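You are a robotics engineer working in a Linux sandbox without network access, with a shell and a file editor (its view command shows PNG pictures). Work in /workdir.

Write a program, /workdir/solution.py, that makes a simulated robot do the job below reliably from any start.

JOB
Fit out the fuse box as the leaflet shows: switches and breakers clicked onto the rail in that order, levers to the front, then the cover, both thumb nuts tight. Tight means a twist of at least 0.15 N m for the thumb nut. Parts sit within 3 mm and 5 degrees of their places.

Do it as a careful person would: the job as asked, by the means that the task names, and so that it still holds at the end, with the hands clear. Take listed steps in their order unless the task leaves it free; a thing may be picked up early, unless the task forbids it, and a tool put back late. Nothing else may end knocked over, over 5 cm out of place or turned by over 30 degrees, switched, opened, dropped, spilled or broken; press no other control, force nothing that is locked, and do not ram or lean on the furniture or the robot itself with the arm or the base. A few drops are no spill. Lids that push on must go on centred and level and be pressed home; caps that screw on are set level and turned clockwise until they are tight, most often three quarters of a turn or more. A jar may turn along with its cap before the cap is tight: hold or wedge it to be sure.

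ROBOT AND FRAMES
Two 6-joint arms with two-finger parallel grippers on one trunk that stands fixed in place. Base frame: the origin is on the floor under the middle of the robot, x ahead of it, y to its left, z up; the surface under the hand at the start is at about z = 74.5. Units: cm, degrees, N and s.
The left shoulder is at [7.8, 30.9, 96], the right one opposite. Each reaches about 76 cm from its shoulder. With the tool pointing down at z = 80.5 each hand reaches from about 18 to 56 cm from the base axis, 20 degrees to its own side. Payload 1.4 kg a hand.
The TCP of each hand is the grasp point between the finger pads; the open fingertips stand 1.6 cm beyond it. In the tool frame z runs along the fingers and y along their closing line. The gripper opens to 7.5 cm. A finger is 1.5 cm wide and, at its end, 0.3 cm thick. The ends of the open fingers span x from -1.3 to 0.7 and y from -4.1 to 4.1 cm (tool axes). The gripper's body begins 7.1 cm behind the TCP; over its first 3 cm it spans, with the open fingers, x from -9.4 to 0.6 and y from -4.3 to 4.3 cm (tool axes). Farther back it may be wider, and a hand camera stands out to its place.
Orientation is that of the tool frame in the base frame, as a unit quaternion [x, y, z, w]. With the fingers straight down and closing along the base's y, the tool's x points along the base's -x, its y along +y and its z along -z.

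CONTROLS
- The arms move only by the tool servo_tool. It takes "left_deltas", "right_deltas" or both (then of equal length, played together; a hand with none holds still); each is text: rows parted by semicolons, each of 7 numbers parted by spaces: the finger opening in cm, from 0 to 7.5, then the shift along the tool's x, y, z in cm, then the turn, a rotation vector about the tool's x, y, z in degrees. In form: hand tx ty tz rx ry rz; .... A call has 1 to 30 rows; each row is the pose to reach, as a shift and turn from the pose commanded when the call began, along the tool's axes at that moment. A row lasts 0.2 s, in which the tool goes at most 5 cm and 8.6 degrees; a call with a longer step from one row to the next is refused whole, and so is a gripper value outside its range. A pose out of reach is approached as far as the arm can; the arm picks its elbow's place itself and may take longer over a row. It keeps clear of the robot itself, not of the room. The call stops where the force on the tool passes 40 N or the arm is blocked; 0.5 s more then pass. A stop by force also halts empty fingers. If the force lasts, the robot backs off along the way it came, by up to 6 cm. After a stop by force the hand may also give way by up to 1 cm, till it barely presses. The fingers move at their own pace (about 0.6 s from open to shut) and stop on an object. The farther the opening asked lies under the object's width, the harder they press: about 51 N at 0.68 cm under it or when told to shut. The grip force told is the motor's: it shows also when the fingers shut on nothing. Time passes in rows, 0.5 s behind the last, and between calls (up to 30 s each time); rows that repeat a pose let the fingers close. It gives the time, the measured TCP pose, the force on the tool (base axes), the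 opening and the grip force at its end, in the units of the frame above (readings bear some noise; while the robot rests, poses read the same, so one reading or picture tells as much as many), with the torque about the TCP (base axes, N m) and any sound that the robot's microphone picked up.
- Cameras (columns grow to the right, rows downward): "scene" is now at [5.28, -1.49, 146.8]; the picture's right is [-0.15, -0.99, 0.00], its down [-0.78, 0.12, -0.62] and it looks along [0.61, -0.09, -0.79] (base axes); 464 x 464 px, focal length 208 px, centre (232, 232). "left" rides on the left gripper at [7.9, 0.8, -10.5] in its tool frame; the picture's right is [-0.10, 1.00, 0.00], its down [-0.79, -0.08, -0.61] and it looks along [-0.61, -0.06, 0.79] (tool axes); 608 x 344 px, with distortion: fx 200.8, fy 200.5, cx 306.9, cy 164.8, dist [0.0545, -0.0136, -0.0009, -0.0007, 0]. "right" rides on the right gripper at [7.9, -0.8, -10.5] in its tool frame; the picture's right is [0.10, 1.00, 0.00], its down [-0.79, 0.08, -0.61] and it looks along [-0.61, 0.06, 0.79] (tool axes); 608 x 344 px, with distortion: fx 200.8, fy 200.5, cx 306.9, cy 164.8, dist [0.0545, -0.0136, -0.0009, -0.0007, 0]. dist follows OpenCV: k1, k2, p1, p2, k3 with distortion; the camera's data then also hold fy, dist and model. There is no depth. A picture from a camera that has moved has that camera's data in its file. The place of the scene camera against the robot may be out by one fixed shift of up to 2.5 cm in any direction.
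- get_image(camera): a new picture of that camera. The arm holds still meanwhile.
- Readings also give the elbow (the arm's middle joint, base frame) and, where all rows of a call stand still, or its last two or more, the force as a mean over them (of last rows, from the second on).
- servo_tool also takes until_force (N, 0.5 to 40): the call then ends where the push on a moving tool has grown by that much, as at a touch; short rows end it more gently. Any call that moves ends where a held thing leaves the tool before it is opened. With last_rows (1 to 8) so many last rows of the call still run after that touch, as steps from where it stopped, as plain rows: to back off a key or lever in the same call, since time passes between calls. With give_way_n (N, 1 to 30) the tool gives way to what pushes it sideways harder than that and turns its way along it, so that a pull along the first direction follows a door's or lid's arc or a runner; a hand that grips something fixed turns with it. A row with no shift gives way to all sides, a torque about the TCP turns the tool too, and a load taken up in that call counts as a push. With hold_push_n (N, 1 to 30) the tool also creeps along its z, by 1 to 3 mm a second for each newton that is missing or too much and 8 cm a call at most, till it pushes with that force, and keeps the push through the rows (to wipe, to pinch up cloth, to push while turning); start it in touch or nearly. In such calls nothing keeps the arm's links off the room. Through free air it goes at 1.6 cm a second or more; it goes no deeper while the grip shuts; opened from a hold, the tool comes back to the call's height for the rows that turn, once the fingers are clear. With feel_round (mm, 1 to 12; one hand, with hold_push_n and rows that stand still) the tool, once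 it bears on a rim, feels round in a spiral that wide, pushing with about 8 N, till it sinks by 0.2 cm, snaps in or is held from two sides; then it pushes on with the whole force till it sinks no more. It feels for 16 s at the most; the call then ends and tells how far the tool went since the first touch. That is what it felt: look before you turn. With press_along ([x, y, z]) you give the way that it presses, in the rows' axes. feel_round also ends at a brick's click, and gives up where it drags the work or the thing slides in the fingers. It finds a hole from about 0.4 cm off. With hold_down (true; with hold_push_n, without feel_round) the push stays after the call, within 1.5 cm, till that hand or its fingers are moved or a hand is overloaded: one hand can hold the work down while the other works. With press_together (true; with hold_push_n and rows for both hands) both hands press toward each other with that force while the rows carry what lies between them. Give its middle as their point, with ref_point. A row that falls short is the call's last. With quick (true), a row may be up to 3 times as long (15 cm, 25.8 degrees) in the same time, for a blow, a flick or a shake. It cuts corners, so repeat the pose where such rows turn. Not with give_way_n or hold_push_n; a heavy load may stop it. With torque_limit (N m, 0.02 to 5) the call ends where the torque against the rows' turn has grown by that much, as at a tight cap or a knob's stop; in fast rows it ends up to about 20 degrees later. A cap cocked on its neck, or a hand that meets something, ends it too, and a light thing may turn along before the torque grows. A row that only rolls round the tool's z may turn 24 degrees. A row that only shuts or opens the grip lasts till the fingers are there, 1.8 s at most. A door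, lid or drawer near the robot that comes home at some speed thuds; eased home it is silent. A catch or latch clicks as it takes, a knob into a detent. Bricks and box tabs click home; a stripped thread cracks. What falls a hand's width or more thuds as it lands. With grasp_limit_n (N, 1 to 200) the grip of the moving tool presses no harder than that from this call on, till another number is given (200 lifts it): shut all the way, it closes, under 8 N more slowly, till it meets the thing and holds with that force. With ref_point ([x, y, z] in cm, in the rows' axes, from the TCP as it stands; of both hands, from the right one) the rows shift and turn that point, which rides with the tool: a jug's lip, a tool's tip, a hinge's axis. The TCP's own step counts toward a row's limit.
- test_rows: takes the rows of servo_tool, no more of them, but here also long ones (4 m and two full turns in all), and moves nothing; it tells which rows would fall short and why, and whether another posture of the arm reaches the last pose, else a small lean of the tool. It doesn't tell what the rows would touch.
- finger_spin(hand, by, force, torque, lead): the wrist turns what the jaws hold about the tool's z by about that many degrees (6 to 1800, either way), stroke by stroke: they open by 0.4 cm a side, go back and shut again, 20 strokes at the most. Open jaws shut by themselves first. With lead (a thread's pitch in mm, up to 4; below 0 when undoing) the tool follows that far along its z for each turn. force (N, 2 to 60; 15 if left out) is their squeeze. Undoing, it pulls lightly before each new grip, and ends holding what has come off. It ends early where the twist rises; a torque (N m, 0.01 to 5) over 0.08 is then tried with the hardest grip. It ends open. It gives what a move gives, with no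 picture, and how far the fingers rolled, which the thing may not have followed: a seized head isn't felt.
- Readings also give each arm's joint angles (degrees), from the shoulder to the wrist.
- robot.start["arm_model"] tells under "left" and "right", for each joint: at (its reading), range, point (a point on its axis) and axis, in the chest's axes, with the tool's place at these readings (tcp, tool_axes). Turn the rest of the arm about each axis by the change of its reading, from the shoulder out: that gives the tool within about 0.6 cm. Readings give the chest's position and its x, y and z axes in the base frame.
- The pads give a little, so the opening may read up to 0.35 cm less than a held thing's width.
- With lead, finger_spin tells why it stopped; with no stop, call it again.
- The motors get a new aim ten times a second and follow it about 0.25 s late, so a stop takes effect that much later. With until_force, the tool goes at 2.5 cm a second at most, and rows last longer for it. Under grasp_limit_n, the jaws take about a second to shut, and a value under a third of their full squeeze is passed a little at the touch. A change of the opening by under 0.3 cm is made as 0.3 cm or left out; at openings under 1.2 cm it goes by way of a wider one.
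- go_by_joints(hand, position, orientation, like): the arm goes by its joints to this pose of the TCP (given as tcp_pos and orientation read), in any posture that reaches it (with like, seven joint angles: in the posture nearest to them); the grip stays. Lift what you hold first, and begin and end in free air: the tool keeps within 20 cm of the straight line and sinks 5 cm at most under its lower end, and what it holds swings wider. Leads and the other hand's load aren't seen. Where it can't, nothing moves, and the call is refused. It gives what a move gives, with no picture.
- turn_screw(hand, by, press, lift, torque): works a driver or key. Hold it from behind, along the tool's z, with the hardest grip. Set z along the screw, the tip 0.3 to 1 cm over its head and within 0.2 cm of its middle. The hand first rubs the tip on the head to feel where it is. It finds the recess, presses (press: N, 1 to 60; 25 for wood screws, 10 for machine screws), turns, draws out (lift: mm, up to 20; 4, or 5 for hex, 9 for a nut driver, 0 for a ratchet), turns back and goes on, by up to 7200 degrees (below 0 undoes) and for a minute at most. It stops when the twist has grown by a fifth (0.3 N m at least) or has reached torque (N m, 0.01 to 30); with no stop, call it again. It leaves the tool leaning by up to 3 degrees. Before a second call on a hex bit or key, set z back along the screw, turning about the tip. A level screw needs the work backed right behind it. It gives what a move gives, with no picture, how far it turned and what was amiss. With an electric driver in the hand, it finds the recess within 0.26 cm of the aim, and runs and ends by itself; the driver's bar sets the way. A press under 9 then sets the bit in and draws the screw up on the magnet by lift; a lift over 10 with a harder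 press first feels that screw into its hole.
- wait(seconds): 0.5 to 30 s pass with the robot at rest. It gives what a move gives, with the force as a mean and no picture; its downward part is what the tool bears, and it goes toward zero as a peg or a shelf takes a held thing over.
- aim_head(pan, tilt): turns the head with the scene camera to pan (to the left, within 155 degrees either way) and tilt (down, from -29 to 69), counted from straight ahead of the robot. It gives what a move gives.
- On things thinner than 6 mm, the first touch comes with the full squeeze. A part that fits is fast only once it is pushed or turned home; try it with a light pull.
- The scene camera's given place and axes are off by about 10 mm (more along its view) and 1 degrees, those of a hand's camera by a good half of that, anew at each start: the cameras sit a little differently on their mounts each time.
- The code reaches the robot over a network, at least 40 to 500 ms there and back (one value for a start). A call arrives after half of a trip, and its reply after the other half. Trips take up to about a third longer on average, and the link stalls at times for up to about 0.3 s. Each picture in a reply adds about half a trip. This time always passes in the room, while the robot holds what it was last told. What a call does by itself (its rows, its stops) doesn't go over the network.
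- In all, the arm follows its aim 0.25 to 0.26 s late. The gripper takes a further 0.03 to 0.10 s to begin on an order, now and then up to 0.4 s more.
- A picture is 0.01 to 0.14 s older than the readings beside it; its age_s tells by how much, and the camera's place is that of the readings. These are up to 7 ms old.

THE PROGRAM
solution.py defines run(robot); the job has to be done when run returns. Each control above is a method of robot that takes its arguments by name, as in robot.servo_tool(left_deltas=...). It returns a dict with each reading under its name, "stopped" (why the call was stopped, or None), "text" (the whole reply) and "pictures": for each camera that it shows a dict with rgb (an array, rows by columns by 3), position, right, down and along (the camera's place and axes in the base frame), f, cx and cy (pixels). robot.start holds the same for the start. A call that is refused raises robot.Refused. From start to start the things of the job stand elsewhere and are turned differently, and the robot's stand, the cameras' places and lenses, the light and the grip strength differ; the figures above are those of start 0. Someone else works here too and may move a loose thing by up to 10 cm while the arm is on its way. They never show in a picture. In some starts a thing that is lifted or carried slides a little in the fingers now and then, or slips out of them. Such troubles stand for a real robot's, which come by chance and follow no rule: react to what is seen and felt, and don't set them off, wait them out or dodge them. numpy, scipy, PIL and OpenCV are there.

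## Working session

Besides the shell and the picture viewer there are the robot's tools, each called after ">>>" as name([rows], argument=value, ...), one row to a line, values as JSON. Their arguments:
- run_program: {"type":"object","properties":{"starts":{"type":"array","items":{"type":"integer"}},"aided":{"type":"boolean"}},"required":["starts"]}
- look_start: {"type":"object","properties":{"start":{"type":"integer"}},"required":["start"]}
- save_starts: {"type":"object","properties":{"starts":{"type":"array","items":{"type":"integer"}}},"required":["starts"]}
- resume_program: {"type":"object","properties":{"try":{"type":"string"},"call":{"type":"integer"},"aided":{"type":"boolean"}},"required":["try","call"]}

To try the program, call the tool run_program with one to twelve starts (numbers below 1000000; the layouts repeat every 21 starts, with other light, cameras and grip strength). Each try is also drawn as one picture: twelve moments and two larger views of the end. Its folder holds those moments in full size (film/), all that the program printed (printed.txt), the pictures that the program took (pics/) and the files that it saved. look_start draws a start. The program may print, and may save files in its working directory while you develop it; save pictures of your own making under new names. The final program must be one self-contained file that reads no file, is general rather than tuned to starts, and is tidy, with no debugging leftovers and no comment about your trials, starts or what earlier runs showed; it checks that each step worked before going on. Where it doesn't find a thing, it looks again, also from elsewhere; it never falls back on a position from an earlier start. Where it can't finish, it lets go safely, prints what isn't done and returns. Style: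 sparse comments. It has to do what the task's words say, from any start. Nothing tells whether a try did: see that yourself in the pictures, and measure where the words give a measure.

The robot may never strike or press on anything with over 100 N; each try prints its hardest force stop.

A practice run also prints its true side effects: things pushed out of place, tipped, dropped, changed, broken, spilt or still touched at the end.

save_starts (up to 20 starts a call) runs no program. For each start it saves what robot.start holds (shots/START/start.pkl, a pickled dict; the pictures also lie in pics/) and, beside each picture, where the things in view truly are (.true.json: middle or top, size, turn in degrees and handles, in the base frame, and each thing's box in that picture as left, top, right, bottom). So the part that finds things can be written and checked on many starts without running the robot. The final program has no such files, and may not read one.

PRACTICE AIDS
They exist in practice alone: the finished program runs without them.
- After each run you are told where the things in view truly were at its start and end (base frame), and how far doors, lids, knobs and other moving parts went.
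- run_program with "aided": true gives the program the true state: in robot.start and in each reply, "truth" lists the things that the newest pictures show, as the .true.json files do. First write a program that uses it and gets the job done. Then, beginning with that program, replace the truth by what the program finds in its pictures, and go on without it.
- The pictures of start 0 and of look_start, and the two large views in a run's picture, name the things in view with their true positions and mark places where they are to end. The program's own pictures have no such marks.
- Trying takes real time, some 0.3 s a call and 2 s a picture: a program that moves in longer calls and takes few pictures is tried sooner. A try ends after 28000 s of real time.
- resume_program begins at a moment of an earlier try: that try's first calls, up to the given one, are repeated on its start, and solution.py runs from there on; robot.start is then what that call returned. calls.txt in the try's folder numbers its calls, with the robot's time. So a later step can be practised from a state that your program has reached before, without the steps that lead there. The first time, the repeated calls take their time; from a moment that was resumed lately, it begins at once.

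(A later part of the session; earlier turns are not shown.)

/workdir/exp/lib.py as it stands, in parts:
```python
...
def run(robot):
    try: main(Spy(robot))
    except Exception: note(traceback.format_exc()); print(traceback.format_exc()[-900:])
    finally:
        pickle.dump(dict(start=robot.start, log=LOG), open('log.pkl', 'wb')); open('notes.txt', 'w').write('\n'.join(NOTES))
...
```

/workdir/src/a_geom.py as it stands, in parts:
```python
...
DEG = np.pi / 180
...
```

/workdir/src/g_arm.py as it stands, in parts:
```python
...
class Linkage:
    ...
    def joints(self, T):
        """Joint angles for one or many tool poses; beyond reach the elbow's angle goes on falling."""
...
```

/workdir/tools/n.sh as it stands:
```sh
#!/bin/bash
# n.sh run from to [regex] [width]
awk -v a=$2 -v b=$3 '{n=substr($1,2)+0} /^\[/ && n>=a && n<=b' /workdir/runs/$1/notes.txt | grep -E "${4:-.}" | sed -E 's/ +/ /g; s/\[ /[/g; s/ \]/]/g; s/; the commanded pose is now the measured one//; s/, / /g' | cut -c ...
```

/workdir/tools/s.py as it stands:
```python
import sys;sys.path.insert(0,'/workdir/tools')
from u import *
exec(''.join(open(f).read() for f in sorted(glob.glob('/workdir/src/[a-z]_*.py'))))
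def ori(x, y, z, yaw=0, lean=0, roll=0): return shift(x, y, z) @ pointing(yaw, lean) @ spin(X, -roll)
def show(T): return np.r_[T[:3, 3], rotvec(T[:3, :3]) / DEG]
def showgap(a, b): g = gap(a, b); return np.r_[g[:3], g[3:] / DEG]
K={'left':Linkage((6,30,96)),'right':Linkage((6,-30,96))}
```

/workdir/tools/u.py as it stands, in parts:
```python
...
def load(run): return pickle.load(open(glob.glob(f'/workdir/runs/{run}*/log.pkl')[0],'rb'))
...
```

```bash
cd /workdir; cat > /tmp/t.py <<'E'
exec(open('/workdir/tools/s.py').read())
np.set_printoptions(precision=1)
for run,rng in(('011_start0',range(12,18)),('011_start18',range(13,22)),('011_start1',range(14,19))):
    d=load(run)
    for i in rng:
        e=d['log'][i]
        if 'cmd' in e: k=K[e['side']];print(run[4:],i+1,e['side'][0],e['read'][:3,3],'lean',np.arcsin(e['read'][:2,2])/DEG,k.joints(e['cmd']).round(),k.joints(e['read'])-k.joints(e['cmd']),e['r'][e['side']+'_force'])
E
python3 /tmp/t.py | sed -E 's/ +/ /g'; tools/n.sh 011_start18 0 999 'NOFIT|SETB|heard' 90 | grep -v "NOFIT [a-z]* board"| head -20;  tools/n.sh 011_start18 0 999 'REL (purple|green|cover)' 90
```

```text
start0 13 r [ 46.9 -20.9 82.7] lean [10. 1.4] [19. 34. 97. 38. -2. 70.] [ 0.1 -0.4 0.1 0.6 -0. -0.3] [-1.6, -0.6, 1.9]
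start0 14 r [ 46.6 -20.7 82.5] lean [9.1 1.8] [19. 35. 99. 46. -0. 68.] [-0.1 -0.8 -1.3 -6.4 -0.8 1.5] [2.5, -0.7, 0.3]
start0 15 r [ 31.4 -20. 82.3] lean [10.3 4. ] [ 31. 9. 139. 33. 1. 56.] [-0.5 -1.9 -3.2 -7.1 -2.7 2.3] [9.1, 0.7, 9.4]
start0 16 r [ 32.1 -20.4 82.4] lean [10.7 2.4] [ 31. 10. 136. 25. -2. 58.] [-0.6 -1.7 -0.8 1.6 -1.4 0.4] [1.0, -3.6, 4.3]
start0 17 r [ 32.3 -20.3 82.5] lean [11. 2.5] [ 32. 10. 135. 22. 3. 58.] [-1.7 -1.3 -0.3 5. -6.1 1.1] [0.5, -8.6, 6.2]
start0 18 r [29.7 -4.2 81.8] lean [7.7 0.2] [ 54. 30. 105. 40. -6. 28.] [0. 0. 0. 0. 0. 0.] [-1.2, 2.3, -0.2]
start18 14 r [ 46.2 -17.9 81. ] lean [-3.6 1.2] [22. 47. 80. 64. 4. 66.] [-0.6 -0.7 -1.4 -6. -1.8 1.5] [4.0, -1.6, 0.6]
start18 15 r [ 30.2 -18. 81.1] lean [-4. 1.3] [ 33. 20. 125. 47. 6. 55.] [-0.9 -0.6 -2.1 -7.1 -2.5 2.3] [7.6, 0.6, 2.6]
start18 16 r [ 30.6 -17.9 81. ] lean [-2.9 1.5] [ 33. 19. 124. 39. 2. 57.] [-0.4 -0. -0.5 -0. 0.6 0.8] [2.7, 0.0, 1.9]
start18 17 r [ 30.4 -17.6 81. ] lean [-3.2 2. ] [ 34. 19. 123. 35. 7. 57.] [-1.1 0.2 0.5 4. -3.2 0.7] [2.7, -5.9, 1.4]
start18 18 r [29.6 -8.3 81.2] lean [-4.8 -6.7] [50. 34. 98. 41. 6. 41.] [-2.3 1. 2. 12.2 -7.3 -4.1] [-0.6, -8.6, 4.2]
start18 19 r [29.8 -6.1 81.2] lean [-4.2 -1.7] [50. 34. 97. 39. 8. 41.] [-1.7 0.7 1.8 11.4 -5.6 -3.7] [-0.8, -8.3, 2.1]
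start18 20 r [29.8 -6.4 81.2] lean [-3. -0.8] [ 49. 33. 102. 47. 2. 40.] [-0.6 0.2 -0.7 1. -0.4 -3.1] [2.8, 2.4, 1.4]
start18 21 r [29.8 -6.3 80.9] lean [-2.8 -0.6] [ 49. 33. 102. 47. 2. 40.] [-0.2 0.1 0.1 -0. -0.5 -0.6] [-0.3, 0.9, -0.4]
start18 22 r [29.9 -6.3 84.8] lean [-2.7 -0.5] [49. 29. 98. 55. 2. 40.] [-0.2 0.1 0.4 -0.4 -0.5 -0.2] [-0.4, -0.5, -0.2]
start1 15 r [ 30.2 -18. 81.1] lean [-4. 1.3] [ 33. 20. 125. 47. 6. 55.] [-0.9 -0.6 -2.1 -7.1 -2.5 2.3] [7.6, 0.6, 2.6]
start1 16 r [ 30.6 -17.9 81. ] lean [-2.9 1.5] [ 33. 19. 124. 39. 2. 57.] [-0.4 -0. -0.5 -0. 0.6 0.8] [2.7, 0.0, 1.9]
start1 17 r [ 30.4 -17.6 81. ] lean [-3.2 2. ] [ 34. 19. 123. 35. 7. 57.] [-1.1 0.2 0.5 4. -3.2 0.7] [2.7, -5.9, 1.4]
start1 18 r [29.6 -8.3 81.2] lean [-4.8 -6.7] [50. 34. 98. 41. 6. 41.] [-2.3 1. 2. 12.2 -7.3 -4.1] [-0.6, -8.6, 4.2]
start1 19 r [29.8 -6.1 81.2] lean [-4.2 -1.7] [50. 34. 97. 39. 8. 41.] [-1.7 0.7 1.8 11.4 -5.6 -3.7] [-0.8, -8.3, 2.1]
[7] NOFIT thumb nut q0.00/0/x0 at [38. -56.9 74. 0. 0. 142.] chg [0. 0. 0. 0. 0. 0.] 0.0s
[73] servo l t=109.0 [37.84 -1.3 83.28] F [-0.93 -0.7 17.5] g 4.47 52.4 heard: snap
[123] servo l t=175.9 [37.54 -4.88 83.31] F [-2.07 0.33 16.21] g 4.47 52.8 heard: snap
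[151] servo l t=213.3 [37.26 -8.18 83.32] F [-2.08 1.59 16.71] g 4.44 52.7 heard: snap
[180] servo l t=253.4 [37.12 -9.86 83.39] F [-0.04 -1.64 17.59] g 4.44 53.4 heard: snap
[230] servo l t=321.9 [36.9 -11.44 83.42] F [-0.88 -0.18 17.52] g 4.44 52.4 heard: snap
[260] servo l t=363.1 [36.8 -13.37 83.43] F [-1.36 1.19 17.03] g 4.44 52.4 heard: snap
[265] NOFIT black q0.42/24/x13 q0.39/62/x7 at [36.86 -12.2 76.64 0.29 0.19 -4.2] chg [0. 0
[265] SETBACK the black is not where it should be
[292] servo l t=408.3 [36.59 -14.96 83.41] F [-2.02 0.59 16.88] g 4.44 53.2 heard: snap
[363] NOFIT thumb nut q0.57/76/x5 q0.47/53/x3 at [38. -56.9 74. 0. 0. 142.] chg [0. 0. 0. 
[363] SETBACK the thumb nut is not where it should be
[366] NOFIT thumb nut q0.37/79/x2 q0.49/74/x10 at [38. -56.9 74. 0. 0. 142.] chg [0. 0. 0.
[366] SETBACK the thumb nut is not where it should be
[370] SETBACK the fingers missed the thumb nut
[130] REL purple [8.34 33.86 -1. -0.01 -0.03 6.61] TRUE [8.47 33.67 4.8] yaw 7.0 tilt 0 bo
[133] REL purple [8.32 33.8 -1.01 0. -0.02 6.59] TRUE [8.47 33.67 4.8] yaw 7.0 tilt 0 box 
[138] REL purple [8.06 33.84 0.9 0.08 0.74 6.67] TRUE [8.27 33.66 6.7] yaw 7.0 tilt 1 box 
[142] REL purple [0.13 -1.14 8.07 -0.68 -0.87 -0.29] TRUE [0.08 -1.1 13.7] yaw 0.0 tilt 1 
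[146] REL purple [0.02 -0.58 3.44 1.09 -0.11 -0.23] TRUE [0.05 -0.7 9.1] yaw 0.0 tilt 1 bo
[150] REL purple [-0.01 -0.01 0.13 -0.93 0.05 0.14] TRUE [0. 0. 5.8] yaw 0.0 tilt 0 box [3
[156] REL purple [-0.04 0.01 0.01 0.27 0.39 -0.04] TRUE [0. 0. 5.7] yaw 0.0 tilt 0 box [37
[267] REL green [7.67 46.65 -0.98 0.01 -0.05 6.72] TRUE [7.77 39.34 4.8] yaw 7.0 tilt 0 bo
[270] REL green [7.65 46.59 -1. 0. -0.03 6.72] TRUE [7.77 39.34 4.8] yaw 7.0 tilt 0 box [3
[276] REL green [7.36 46.38 0.86 -0.08 0.46 6.63] TRUE [7.58 39.22 6.7] yaw 6.0 tilt 1 box
[280] REL green [-0.06 -1.03 8.07 0.12 -0.03 -0.43] TRUE [-0.13 -8.23 13.7] yaw -1.0 tilt 
[285] REL green [0.07 -0.51 3.38 1.05 -0.02 -0.06] TRUE [0.05 -7.82 9.] yaw 0.0 tilt 1 box
[291] REL green [-0.02 0.08 0.13 0.18 0.29 0.03] TRUE [-0. -7.12 5.8] yaw 0.0 tilt 0 box [
[297] REL green [-0.01 0.07 0.06 0.54 0.02 -0.1] TRUE [0. -7.22 5.7] yaw 0.0 tilt 0 box [3
[300] REL cover [19.48 -42.41 -5.01 -0.04 -0.12 4.29] TRUE [19.12 -42.57 3.] yaw 4.0 tilt 
[302] REL cover [19.49 -42.47 -5.01 -0.02 -0.16 4.22] TRUE [19.12 -42.57 3.] yaw 4.0 tilt 
[308] REL cover [19.24 -42.58 -3.49 0.37 -3.14 5.03] TRUE [18.82 -42.59 4.5] yaw 5.0 tilt 
[312] REL cover [0.07 -0.01 4.65 0.02 -0.39 -0.23] TRUE [0.1 0.01 12.7] yaw 0.0 tilt 1 box
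[317] REL cover [0.03 -0.02 2.73 -0.05 -0.11 -0.23] TRUE [0. 0. 10.8] yaw 0.0 tilt 1 box [
[320] REL cover [0.06 0.01 1.92 0.09 -0.31 -0.24] TRUE [0.1 0.01 10.] yaw 0.0 tilt 0 box [
[322] REL cover [0.07 0. 1.93 0.1 -0.37 -0.29] TRUE [0.1 0.01 10.] yaw 0.0 tilt 0 box [37.
[324] REL cover [0.01 -0.09 0.05 0.45 -0.38 -0.08] TRUE [0.01 -0.1 8.1] yaw 0.0 tilt 0 box
[328] REL cover [0.03 -0.13 0.11 0.46 -0.72 -0.16] TRUE [0.01 -0.1 8.1] yaw 0.0 tilt 0 box
```

```bash
cd /workdir && ls -la . src exp tools runs | head -120 && wc -l src/*.py
```

```text
.:
total 108
drwxr-xr-x 10 agent agent  4096 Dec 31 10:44 .
drwxr-xr-x 22 root  root   4096 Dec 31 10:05 ..
drwxr-xr-x  2 agent agent  4096 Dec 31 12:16 exp
drwxr-xr-x  2 agent agent  4096 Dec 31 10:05 pics
drwxr-xr-x 23 agent agent  4096 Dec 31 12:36 runs
drwxr-xr-x 32 agent agent  4096 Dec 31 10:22 shots
-rw-r--r--  1 agent agent 68886 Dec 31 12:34 solution.py
drwxr-xr-x  2 agent agent  4096 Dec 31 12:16 src
drwxr-xr-x  3 agent agent  4096 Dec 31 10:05 start0
drwxr-xr-x  2 agent agent  4096 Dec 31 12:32 tools
drwxr-xr-x  2 agent agent  4096 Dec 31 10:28 v

exp:
total 52
drwxr-xr-x  2 agent agent 4096 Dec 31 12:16 .
drwxr-xr-x 10 agent agent 4096 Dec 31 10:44 ..
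-rw-r--r--  1 agent agent 1212 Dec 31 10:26 e1.py
-rw-r--r--  1 agent agent 1696 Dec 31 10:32 e2.py
-rw-r--r--  1 agent agent  557 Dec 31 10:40 e3.py
-rw-r--r--  1 agent agent 2683 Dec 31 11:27 e4.py
-rw-r--r--  1 agent agent 4764 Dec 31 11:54 e5.py
-rw-r--r--  1 agent agent 4438 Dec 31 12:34 e6.py
-rw-r--r--  1 agent agent 4691 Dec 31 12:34 lib.py
-rw-r--r--  1 agent agent 2306 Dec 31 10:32 lib0.py

runs:
total 92
drwxr-xr-x 23 agent agent 4096 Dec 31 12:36 .
drwxr-xr-x 10 agent agent 4096 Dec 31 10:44 ..
drwxr-xr-x  3 agent agent 4096 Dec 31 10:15 002_start0
drwxr-xr-x  4 agent agent 4096 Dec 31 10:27 004_start15
drwxr-xr-x  4 agent agent 4096 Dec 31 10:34 005_start15
drwxr-xr-x  4 agent agent 4096 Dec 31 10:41 006_start11
drwxr-xr-x  4 agent agent 4096 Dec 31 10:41 006_start2
drwxr-xr-x  4 agent agent 4096 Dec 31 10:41 006_start6
drwxr-xr-x  4 agent agent 4096 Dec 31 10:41 006_start7
drwxr-xr-x  4 agent agent 4096 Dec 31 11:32 007_start15
drwxr-xr-x  4 agent agent 4096 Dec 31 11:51 008_start10
drwxr-xr-x  4 agent agent 4096 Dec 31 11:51 008_start17
drwxr-xr-x  4 agent agent 4096 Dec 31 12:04 009_start10
drwxr-xr-x  4 agent agent 4096 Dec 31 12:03 009_start17
drwxr-xr-x  4 agent agent 4096 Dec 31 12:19 010_start0
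drwxr-xr-x  4 agent agent 4096 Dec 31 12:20 010_start12
drwxr-xr-x  4 agent agent 4096 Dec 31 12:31 010_start7
drwxr-xr-x  4 agent agent 4096 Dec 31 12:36 011_start0
drwxr-xr-x  4 agent agent 4096 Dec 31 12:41 011_start1
drwxr-xr-x  4 agent agent 4096 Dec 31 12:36 011_start11
drwxr-xr-x  4 agent agent 4096 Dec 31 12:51 011_start18
drwxr-xr-x  4 agent agent 4096 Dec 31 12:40 011_start2
drwxr-xr-x  4 agent agent 4096 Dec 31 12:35 011_start8

src:
total 92
drwxr-xr-x  2 agent agent  4096 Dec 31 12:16 .
drwxr-xr-x 10 agent agent  4096 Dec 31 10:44 ..
-rw-r--r--  1 agent agent  2063 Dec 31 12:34 a_geom.py
-rw-r--r--  1 agent agent  5423 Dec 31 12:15 b_shape.py
-rw-r--r--  1 agent agent  3623 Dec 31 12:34 c_models.py
-rw-r--r--  1 agent agent  3225 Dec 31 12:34 d_grips.py
-rw-r--r--  1 agent agent 10251 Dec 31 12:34 d_view.py
-rw-r--r--  1 agent agent  2947 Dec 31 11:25 e_hand.py
-rw-r--r--  1 agent agent  2487 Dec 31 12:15 f_belief.py
-rw-r--r--  1 agent agent  9082 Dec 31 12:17 g_arm.py
-rw-r--r--  1 agent agent  4523 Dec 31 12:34 h_see.py
-rw-r--r--  1 agent agent  2873 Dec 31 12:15 i_move.py
-rw-r--r--  1 agent agent  5414 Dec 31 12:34 j_plan.py
-rw-r--r--  1 agent agent  4938 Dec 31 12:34 k_handle.py
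-rw-r--r--  1 agent agent  2908 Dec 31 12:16 m_job.py

tools:
total 116
drwxr-xr-x  2 agent agent  4096 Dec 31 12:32 .
drwxr-xr-x 10 agent agent  4096 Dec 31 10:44 ..
-rwxr-xr-x  1 agent agent   187 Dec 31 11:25 b.sh
-rw-r--r--  1 agent agent  2448 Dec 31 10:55 ba.py
-rw-r--r--  1 agent agent  4617 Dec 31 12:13 ba2.py
-rw-r--r--  1 agent agent  3134 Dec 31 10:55 dims.py
-rw-r--r--  1 agent agent  2267 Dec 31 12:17 dry.py
-rw-r--r--  1 agent agent  1356 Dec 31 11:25 e_hand_old.py
-rw-r--r--  1 agent agent   283 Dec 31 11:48 ed.py
-rw-r--r--  1 agent agent 12377 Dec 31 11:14 em.pkl
-rw-r--r--  1 agent agent  1385 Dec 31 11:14 em.py
-rw-r--r--  1 agent agent  1228 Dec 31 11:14 em2.py
-rw-r--r--  1 agent agent  3495 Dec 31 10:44 fba.py
-rw-r--r--  1 agent agent   962 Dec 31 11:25 fing.py
-rw-r--r--  1 agent agent  1693 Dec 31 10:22 kin.py
-rw-r--r--  1 agent agent   611 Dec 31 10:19 lay.py
-rw-r--r--  1 agent agent   790 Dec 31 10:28 m.py
-rw-r--r--  1 agent agent 10423 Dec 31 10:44 mounts.pkl
-rwxr-xr-x  1 agent agent   279 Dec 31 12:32 n.sh
-rw-r--r--  1 agent agent  1206 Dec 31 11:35 o.py
-rw-r--r--  1 agent agent  1420 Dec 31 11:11 reach.py
-rw-r--r--  1 agent agent   435 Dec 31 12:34 s.py
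-rw-r--r--  1 agent agent  1423 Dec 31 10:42 u.py
   90 src/a_geom.py
  105 src/b_shape.py
   77 src/c_models.py
   65 src/d_grips.py
  193 src/d_view.py
   57 src/e_hand.py
   72 src/f_belief.py
  172 src/g_arm.py
   83 src/h_see.py
   57 src/i_move.py
  106 src/j_plan.py
  103 src/k_handle.py
   65 src/m_job.py
 1245 total
```

```bash
cd /workdir && cat src/a_geom.py src/b_shape.py src/c_models.py src/d_grips.py
```

```text
"""Fits out the fuse box: switches and breakers, cover, thumb nuts. Lengths are in cm."""
import functools
import itertools

import cv2
import numpy as np
from scipy.linalg import block_diag
from scipy.spatial.transform import Rotation

X, Y, Z = np.eye(3)
DEG = np.pi / 180
TABLE_Z = 74.5


class Setback(Exception):
    """A step went otherwise than planned."""


# ---------------------------------------------------------------- poses

def unit(v):
    return v / (np.linalg.norm(v, axis=-1, keepdims=True) + 1e-12)


def pose(turn=None, place=(0, 0, 0)):
    T = np.eye(4)
    if turn is not None:
        T[:3, :3] = turn
    T[:3, 3] = place
    return T


def rot(vector):
    return cv2.Rodrigues(np.asarray(vector, float))[0]


def rotvec(turn):
    return Rotation.from_matrix(turn).as_rotvec()


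def shift(x=0.0, y=0.0, z=0.0):
    return pose(None, (x, y, z))


def spin(axis, degrees, about=(0, 0, 0)):
    turn = rot(np.asarray(axis) * degrees * DEG)
    return pose(turn, about - turn @ about)


def inv(T):
    return pose(T[:3, :3].T, -T[:3, :3].T @ T[:3, 3])


def carry(T, points):
    return np.asarray(points, float) @ T[:3, :3].T + T[:3, 3]


def carry_each(poses, points):
    return points @ poses[:, :3, :3].transpose(0, 2, 1) + poses[:, None, :3, 3]


def nudged(T, step):
    """T shifted by step[:3] and turned about its own origin by step[3:], in the outer axes."""
    return pose(rot(step[3:]) @ T[:3, :3], T[:3, 3] + step[:3])


def gap(T, goal):
    return np.r_[goal[:3, 3] - T[:3, 3], rotvec(goal[:3, :3] @ T[:3, :3].T)]


def apart(T, goal):
    step = gap(T, goal)
    return np.linalg.norm(step[:3]), np.linalg.norm(step[3:]) / DEG


def yaw_of(T):
    return np.arctan2(T[1, 0] - T[0, 1], T[0, 0] + T[1, 1]) / DEG


def tilt_of(T):
    return np.arccos(np.clip(T[2, 2], -1, 1)) / DEG


def standing(x, y, z, yaw=0.0):
    return shift(x, y, z) @ spin(Z, yaw)


def pointing(yaw=0.0, lean=0.0):
    """A tool that points down, its fingers swung away from the camera by lean."""
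    return spin(Z, yaw) @ spin(Y, 180 - lean)


# ---------------------------------------------------------------- solid models

class Shape:
    """Blocks and upright cylinders, each given as (x range, y range, z range, colour, is round)."""

    def __init__(self, solids, spacing=0.45):
        self.solids = solids
        spans = np.sort(np.array([s[:3] for s in solids], float), axis=2)
        self.lo, self.hi = spans[:, :, 0], spans[:, :, 1]
        self.colour = np.array([s[3] for s in solids], float)
        self.round = np.array([len(s) > 4 for s in solids])
        self.spacing = spacing
        marks = [m for i in range(len(solids)) for m in self._fixed_marks(i)]
        self.marks = np.array(marks)
        self.skin = self.points(self.marks)
        self.middle = (self.lo.min(0) + self.hi.max(0)) / 2

    def _steps(self, length):
        n = max(1, int(round(length / self.spacing / (1 + length / 25))))
        return (np.arange(n) + 0.5) / n

    def _fixed_marks(self, i):
        """Rows of: solid, place within its bounds (0 to 1), direction of the edge."""
        size = self.hi[i] - self.lo[i]
        levels = (1,) if size[2] < 0.05 else (0, 1)
        if self.round[i]:
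            for a, w in itertools.product(2 * np.pi * self._steps(max(2.8, np.pi * size[0])), levels):
                yield i, 0.5 + np.cos(a) / 2, 0.5 + np.sin(a) / 2, w, -np.sin(a), np.cos(a), 0
            return
        for side, w in itertools.product((0, 1), levels):
            yield from ((i, t, side, w, 1, 0, 0) for t in self._steps(size[0]))
            yield from ((i, side, t, w, 0, 1, 0) for t in self._steps(size[1]))
            if size[2] > 0.35:
                yield from ((i, side, w, t, 0, 0, 1) for t in self._steps(size[2]))

    def marks_from(self, eye):
        marks = [self.marks]
        for i in np.flatnonzero(self.round & (self.hi[:, 2] - self.lo[:, 2] > 0.35)):
            size = self.hi[i] - self.lo[i]
            to = (eye - self.lo[i] - size / 2)[:2]
            half = np.arccos(min(1.0, size[0] / 2 / (np.linalg.norm(to) + 1e-9)))
            for a in np.arctan2(to[1], to[0]) + np.array([-half, half]):
                marks.append([(i, 0.5 + np.cos(a) / 2, 0.5 + np.sin(a) / 2, t, 0, 0, 1)
                              for t in self._steps(size[2])])
        return np.vstack(marks)

    def points(self, marks):
        i = marks[:, 0].astype(int)
        return self.lo[i] + marks[:, 1:4] * (self.hi[i] - self.lo[i])

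    def joined(self, other, offset):
        moved = [(*np.add(solid[:3], np.array(offset)[:, None]), *solid[3:]) for solid in other.solids]
        return Shape(self.solids + moved, self.spacing)

    def distance(self, points, most):
        """Signed distance of points from the shape, told up to most."""
        found = np.full(len(points), float(most))
        near = np.flatnonzero(((points > self.lo.min(0) - most) & (points < self.hi.max(0) + most)).all(1))
        for lo, hi, is_round in zip(self.lo, self.hi, self.round):
            if len(near) and hi[2] - lo[2] > 0.03:
                off, half = np.abs(points[near] - (lo + hi) / 2), (hi - lo) / 2
                out = np.c_[np.hypot(off[:, 0], off[:, 1]), off[:, 2]] - half[1:] if is_round else off - half
                away = np.linalg.norm(np.maximum(out, 0), axis=1) + np.minimum(out.max(1), 0)
                found[near] = np.minimum(found[near], away)
        return found

    def cast(self, eye, rays):
        """For each ray: how far along it the first solid lies, that solid, and the face's axis."""
        n = len(rays)
        depth, solid, face = np.full(n, np.inf), np.zeros(n, int), np.zeros(n, int)
        slope = 1 / np.where(np.abs(rays) < 1e-9, 1e-9, rays)
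        a, b = (self.lo.min(0) - eye) * slope, (self.hi.max(0) - eye) * slope
        some = np.flatnonzero(np.minimum(a, b).max(1) <= np.maximum(a, b).min(1))
        if not len(some):
            return depth, solid, face
        rays, slope = rays[some], slope[some].T[:, :, None].astype(np.float32)
        a = (self.lo - eye).T[:, None].astype(np.float32) * slope
        b = (self.hi - eye).T[:, None].astype(np.float32) * slope
        near, far = np.minimum(a, b), np.maximum(a, b)
        r = self.round
        if r.any():
            off = eye[:2] - (self.lo[r, :2] + self.hi[r, :2]) / 2
            square = (rays[:, :2] ** 2).sum(1)[:, None] + 1e-12
            mid = -rays[:, :2] @ off.T / square
            rest = mid ** 2 - ((off ** 2).sum(1) - (self.hi[r, 0] - self.lo[r, 0]) ** 2 / 4) / square
            half = np.where(rest > 0, np.sqrt(np.abs(rest)), -1)
            near[:2, :, r], far[:2, :, r] = mid - half, mid + half
        enter = near.max(0)
        enter[(enter > far.min(0)) | (enter <= 0)] = np.inf
        first, each = enter.argmin(1), np.arange(len(some))
        depth[some], solid[some], face[some] = enter[each, first], first, near[:, each, first].argmax(0)
        return depth, solid, face


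def cast_all(bodies, rays):
    """Depth, colour and face normal along camera rays; bodies are (shape, pose in the camera)."""
    depth = np.full(len(rays), 1e4)
    colour, normal = np.tile(np.array(TABLE, float), (len(rays), 1)), np.zeros((len(rays), 3))
    for shape, T in bodies:
        t, solid, face = shape.cast(inv(T)[:3, 3], rays @ T[:3, :3])
        hit = t < depth
        depth[hit], colour[hit], normal[hit] = t[hit], shape.colour[solid[hit]], T[:3, :3].T[face[hit]]
    return depth, colour, normal


# ---------------------------------------------------------------- the parts
# Origins lie under the middle; x points to the back (away from the levers), y to the left.

TABLE, WHITE, WOOD, DARK = (125, 125, 125), (160, 158, 153), (165, 135, 95), (50, 50, 52)
GREY, STEEL, BRASS = (85, 85, 88), (150, 150, 152), (150, 112, 40)
TINTS = {"red": (185, 50, 45), "orange": (215, 120, 40), "purple": (130, 70, 165), "yellow": (210, 175, 40),
         "blue": (45, 90, 175), "black": (50, 50, 50), "green": (50, 150, 75)}
WIDTHS = {name: 3.6 if name in ("red", "orange") else 1.8 for name in TINTS}
LEAFLET_ORDER = ("red", "orange", "purple", "yellow", "blue", "black", "green")

SHOULDER, NOSE, HALF_NOSE, GROOVE = 4.82, 6.43, 2.25, 0.45
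RAIL_TOP, RIM, STUD_TOP, STUD_Y = 2.52, 7.07, 8.5, 11.8
PLATE, BAR_X, BAR_TOP = 0.3, 4.47, 1.9
NUT_TOP, NUT_HUB, NUT_RADIUS, HUB_RADIUS = 2.82, 1.6, 1.18, 0.78


def span(half, middle=0.0):
    return middle - half, middle + half


def disc(x, y, radius, heights, colour):
    return span(radius, x), span(radius, y), heights, colour, True


def slot_y(name):
    before = sum(WIDTHS[other] for other in LEAFLET_ORDER[:LEAFLET_ORDER.index(name)])
    return sum(WIDTHS.values()) / 2 - before - WIDTHS[name] / 2


def box_shape():
    solids = [(span(9), span(15), (0, 1.5), WOOD), (span(7.2), span(13.2), (1.5, 1.8), WHITE),
              (span(1.75), span(9.5), (RAIL_TOP - 0.04, RAIL_TOP), STEEL)]
    solids += [(span(0.25), span(0.6, 2.5 * k), span(0.01, RAIL_TOP), DARK) for k in range(-3, 4)]
    for k, tint in ((1, (30, 90, 45)), (-1, (27, 54, 105))):
        solids += [(span(0.15, 7.35 * k), span(13.5), (1.5, RIM), WHITE),
                   (span(7.2), span(0.15, 13.35 * k), (1.5, RIM), WHITE),
                   (span(2.07), (8.18 * k, 8.95 * k), (RAIL_TOP, 4.5), GREY),
                   disc(0, STUD_Y * k, 0.7, (1.8, RIM), WHITE), disc(0, STUD_Y * k, 0.2, (RIM, STUD_TOP), STEEL),
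                   ((5.74, 6.98), (k, 9 * k), (1.8, 2.7), tint), ((6.1, 6.98), (1.35 * k, 8.55 * k), (2.7, 3.12), BRASS)]
    return Shape(solids)


def cover_shape():
    plate, face = (0, PLATE), span(0.01, PLATE)
    solids = [(span(0.6, BAR_X), span(5.95), (PLATE, BAR_TOP), GREY), (span(0.6, -6), span(4.5), face, (200, 180, 70))]
    solids += [((-3.48, -2.9), span(WIDTHS[name] / 2 - 0.11, slot_y(name)), face, TINTS[name]) for name in TINTS]
    for k in (1, -1):
        solids += [((2.34 * k, 7.5 * k), span(13.5), plate, WHITE), (span(2.34), (8.23 * k, 13.5 * k), plate, WHITE),
                   disc(0, STUD_Y * k, 0.3, face, DARK)]
    return Shape(solids)


def breaker_shape(name):
    half = WIDTHS[name] / 2 - 0.06
    solids = [(span(4.1), span(half), (GROOVE, SHOULDER), WHITE), (span(HALF_NOSE), span(half), (SHOULDER, NOSE), WHITE),
              ((-1.5, -0.7), span(half - 0.16), (NOSE, 7.2), TINTS[name]),
              ((0.96, 2.12), span(half - 0.04), span(0.01, NOSE), TINTS[name])]
    for k in (1, -1):
        solids.append(((1.8 * k, 4.1 * k), span(half), (0, GROOVE), WHITE))
        solids += [disc(3.2 * k, y, 0.3, span(0.01, SHOULDER), DARK) for y in ((-0.9, 0.9) if half > 1 else (0,))]
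    return Shape(solids)


def nut_shape():
    return Shape([disc(0, 0, NUT_RADIUS, (NUT_HUB, NUT_TOP), (35, 35, 35)),
                  disc(0, 0, HUB_RADIUS, (0, NUT_HUB), (35, 35, 35))], spacing=0.12)


def breaker_board_shape():
    return Shape([(span(11), span(11), (0, 0.7), WOOD)]
                 + [(span(1.72, x), span(10.5), (0.7, 1.6), WOOD) for x in (-5.8, 5.8)])


def cover_board_shape():
    return Shape([(span(10), span(14.5), (0, 0.9), WOOD)])


# ---------------------------------------------------------------- the hand, and the ways to grip the parts

PAD = np.array([0, 0, 0.75])
FINGERTIP = np.array([[0.82, 0, 1.62], [-0.66, 0, 1.63], [-1.4, 0, 0.85]])


@functools.lru_cache(None)
def hand_points(opening):
    """Points all over the hand, and the extra room that each should have."""
    points = []
    for back in (-1.6, -1.3, -0.9, -0.5, 0, 0.5, 1, 1.7, 2.4, 3.4, 4.5, 5.8):
        heel = np.interp(back, (-1.6, 2.4, 4.5), (-0.66, -4.44, -9))
        thickness = np.interp(back, (-1.6, 0.66, 4, 5.2), (0.3, 0.73, 2.1, 2.5))
        points += [(x, side * (opening / 2 + y), -back)
                   for x in np.linspace(heel, 0.75, 6 + int(back)) for y in (0, thickness) for side in (1, -1)]
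    points += itertools.product(np.linspace(-9.4, 0.7, 5), (-4.5, -1.5, 1.5, 4.5), (-7,))
    points += itertools.product((-9.4, 0.7), (-4.5, 0, 4.5), (-10, -14, -19, -25))
    points += [(x, y, z) for x, z in ((9.6, -9.2), (11, -11), (6.2, -11.8), (7.6, -13.6)) for y in (-2.6, 0, 2.6)]
    points = np.array(points)
    return points, 0.05 * np.linalg.norm(points * (1, 0, 1) - PAD, axis=1)


class Grip:
    """T is the tool's pose in the part's frame; a part can be fitted only from a final grip."""

    def __init__(self, T, width, cost, final=False, skew=0.0):
        self.T, self.width, self.cost, self.final = T, width, cost, final
        self.taking = T @ spin(X, skew, PAD)


def pinch(point, turn):
    return shift(*point) @ turn @ shift(*-PAD)


def free_of(shape, grips):
    return [g for g in grips if shape.distance(carry(g.T, hand_points(g.width + 0.3)[0]), 1).min() > 0.05]


@functools.lru_cache(None)
def breaker_grips(width):
    grips = []
    for yaw, lean, y in itertools.product((-90, 90), (-65, -55, -45, -30, -15, 0, 12, 20, 28, 36, 45, 55, 65), (-0.4, 0, 0.4)):
        T = pinch((0, y, 0), pointing(yaw, lean))
        T = shift(z=SHOULDER + 0.17 - carry(T, FINGERTIP)[:, 2].min()) @ T
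        grips.append(Grip(T, 2 * HALF_NOSE, abs(lean - 12) / 30 + abs(y) / 2, -16 < lean < 46))
    for yaw, lean in itertools.product((0, 180), range(-180, 180, 15)):
        for x, z in ((0, 4.6), (0, 2.8), (2.6, 3.2), (-2.6, 3.2)):
            grips.append(Grip(pinch((x, 0, z), pointing(yaw, lean)), width - 0.12, 0.3 + abs(x) / 3 + (z < 4) / 3))
        for x, low, high in ((0.7, GROOVE, NOSE), (3.2, 0, SHOULDER), (-3.2, 0, SHOULDER)):
            for y in {width / 2 - 1.25, 1.25 - width / 2}:
                grips.append(Grip(pinch((x, y, (low + high) / 2), spin(X, 90) @ pointing(yaw, lean)), high - low, 1.5))
    return free_of(breaker_shape(next(name for name in WIDTHS if WIDTHS[name] == width)), grips)


def cover_grips():
    return [Grip(pinch((BAR_X, 0, PLATE + 1.05 + (abs(lean) + abs(skew)) / 90), pointing(yaw, lean)), 1.2,
                 abs(lean) / 30 + abs(skew) / 6, True, skew)
            for yaw, lean, skew in itertools.product((-90, 90), range(-20, 31, 10), range(-20, 21, 5))]


def nut_grips():
    return [Grip(pinch((0, 0, (NUT_HUB + NUT_TOP) / 2), pointing(yaw, lean)), 2 * NUT_RADIUS, abs(lean) / 90, abs(lean) < 31)
            for yaw, lean in itertools.product(range(0, 360, 15), range(-180, 180, 15))]
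```

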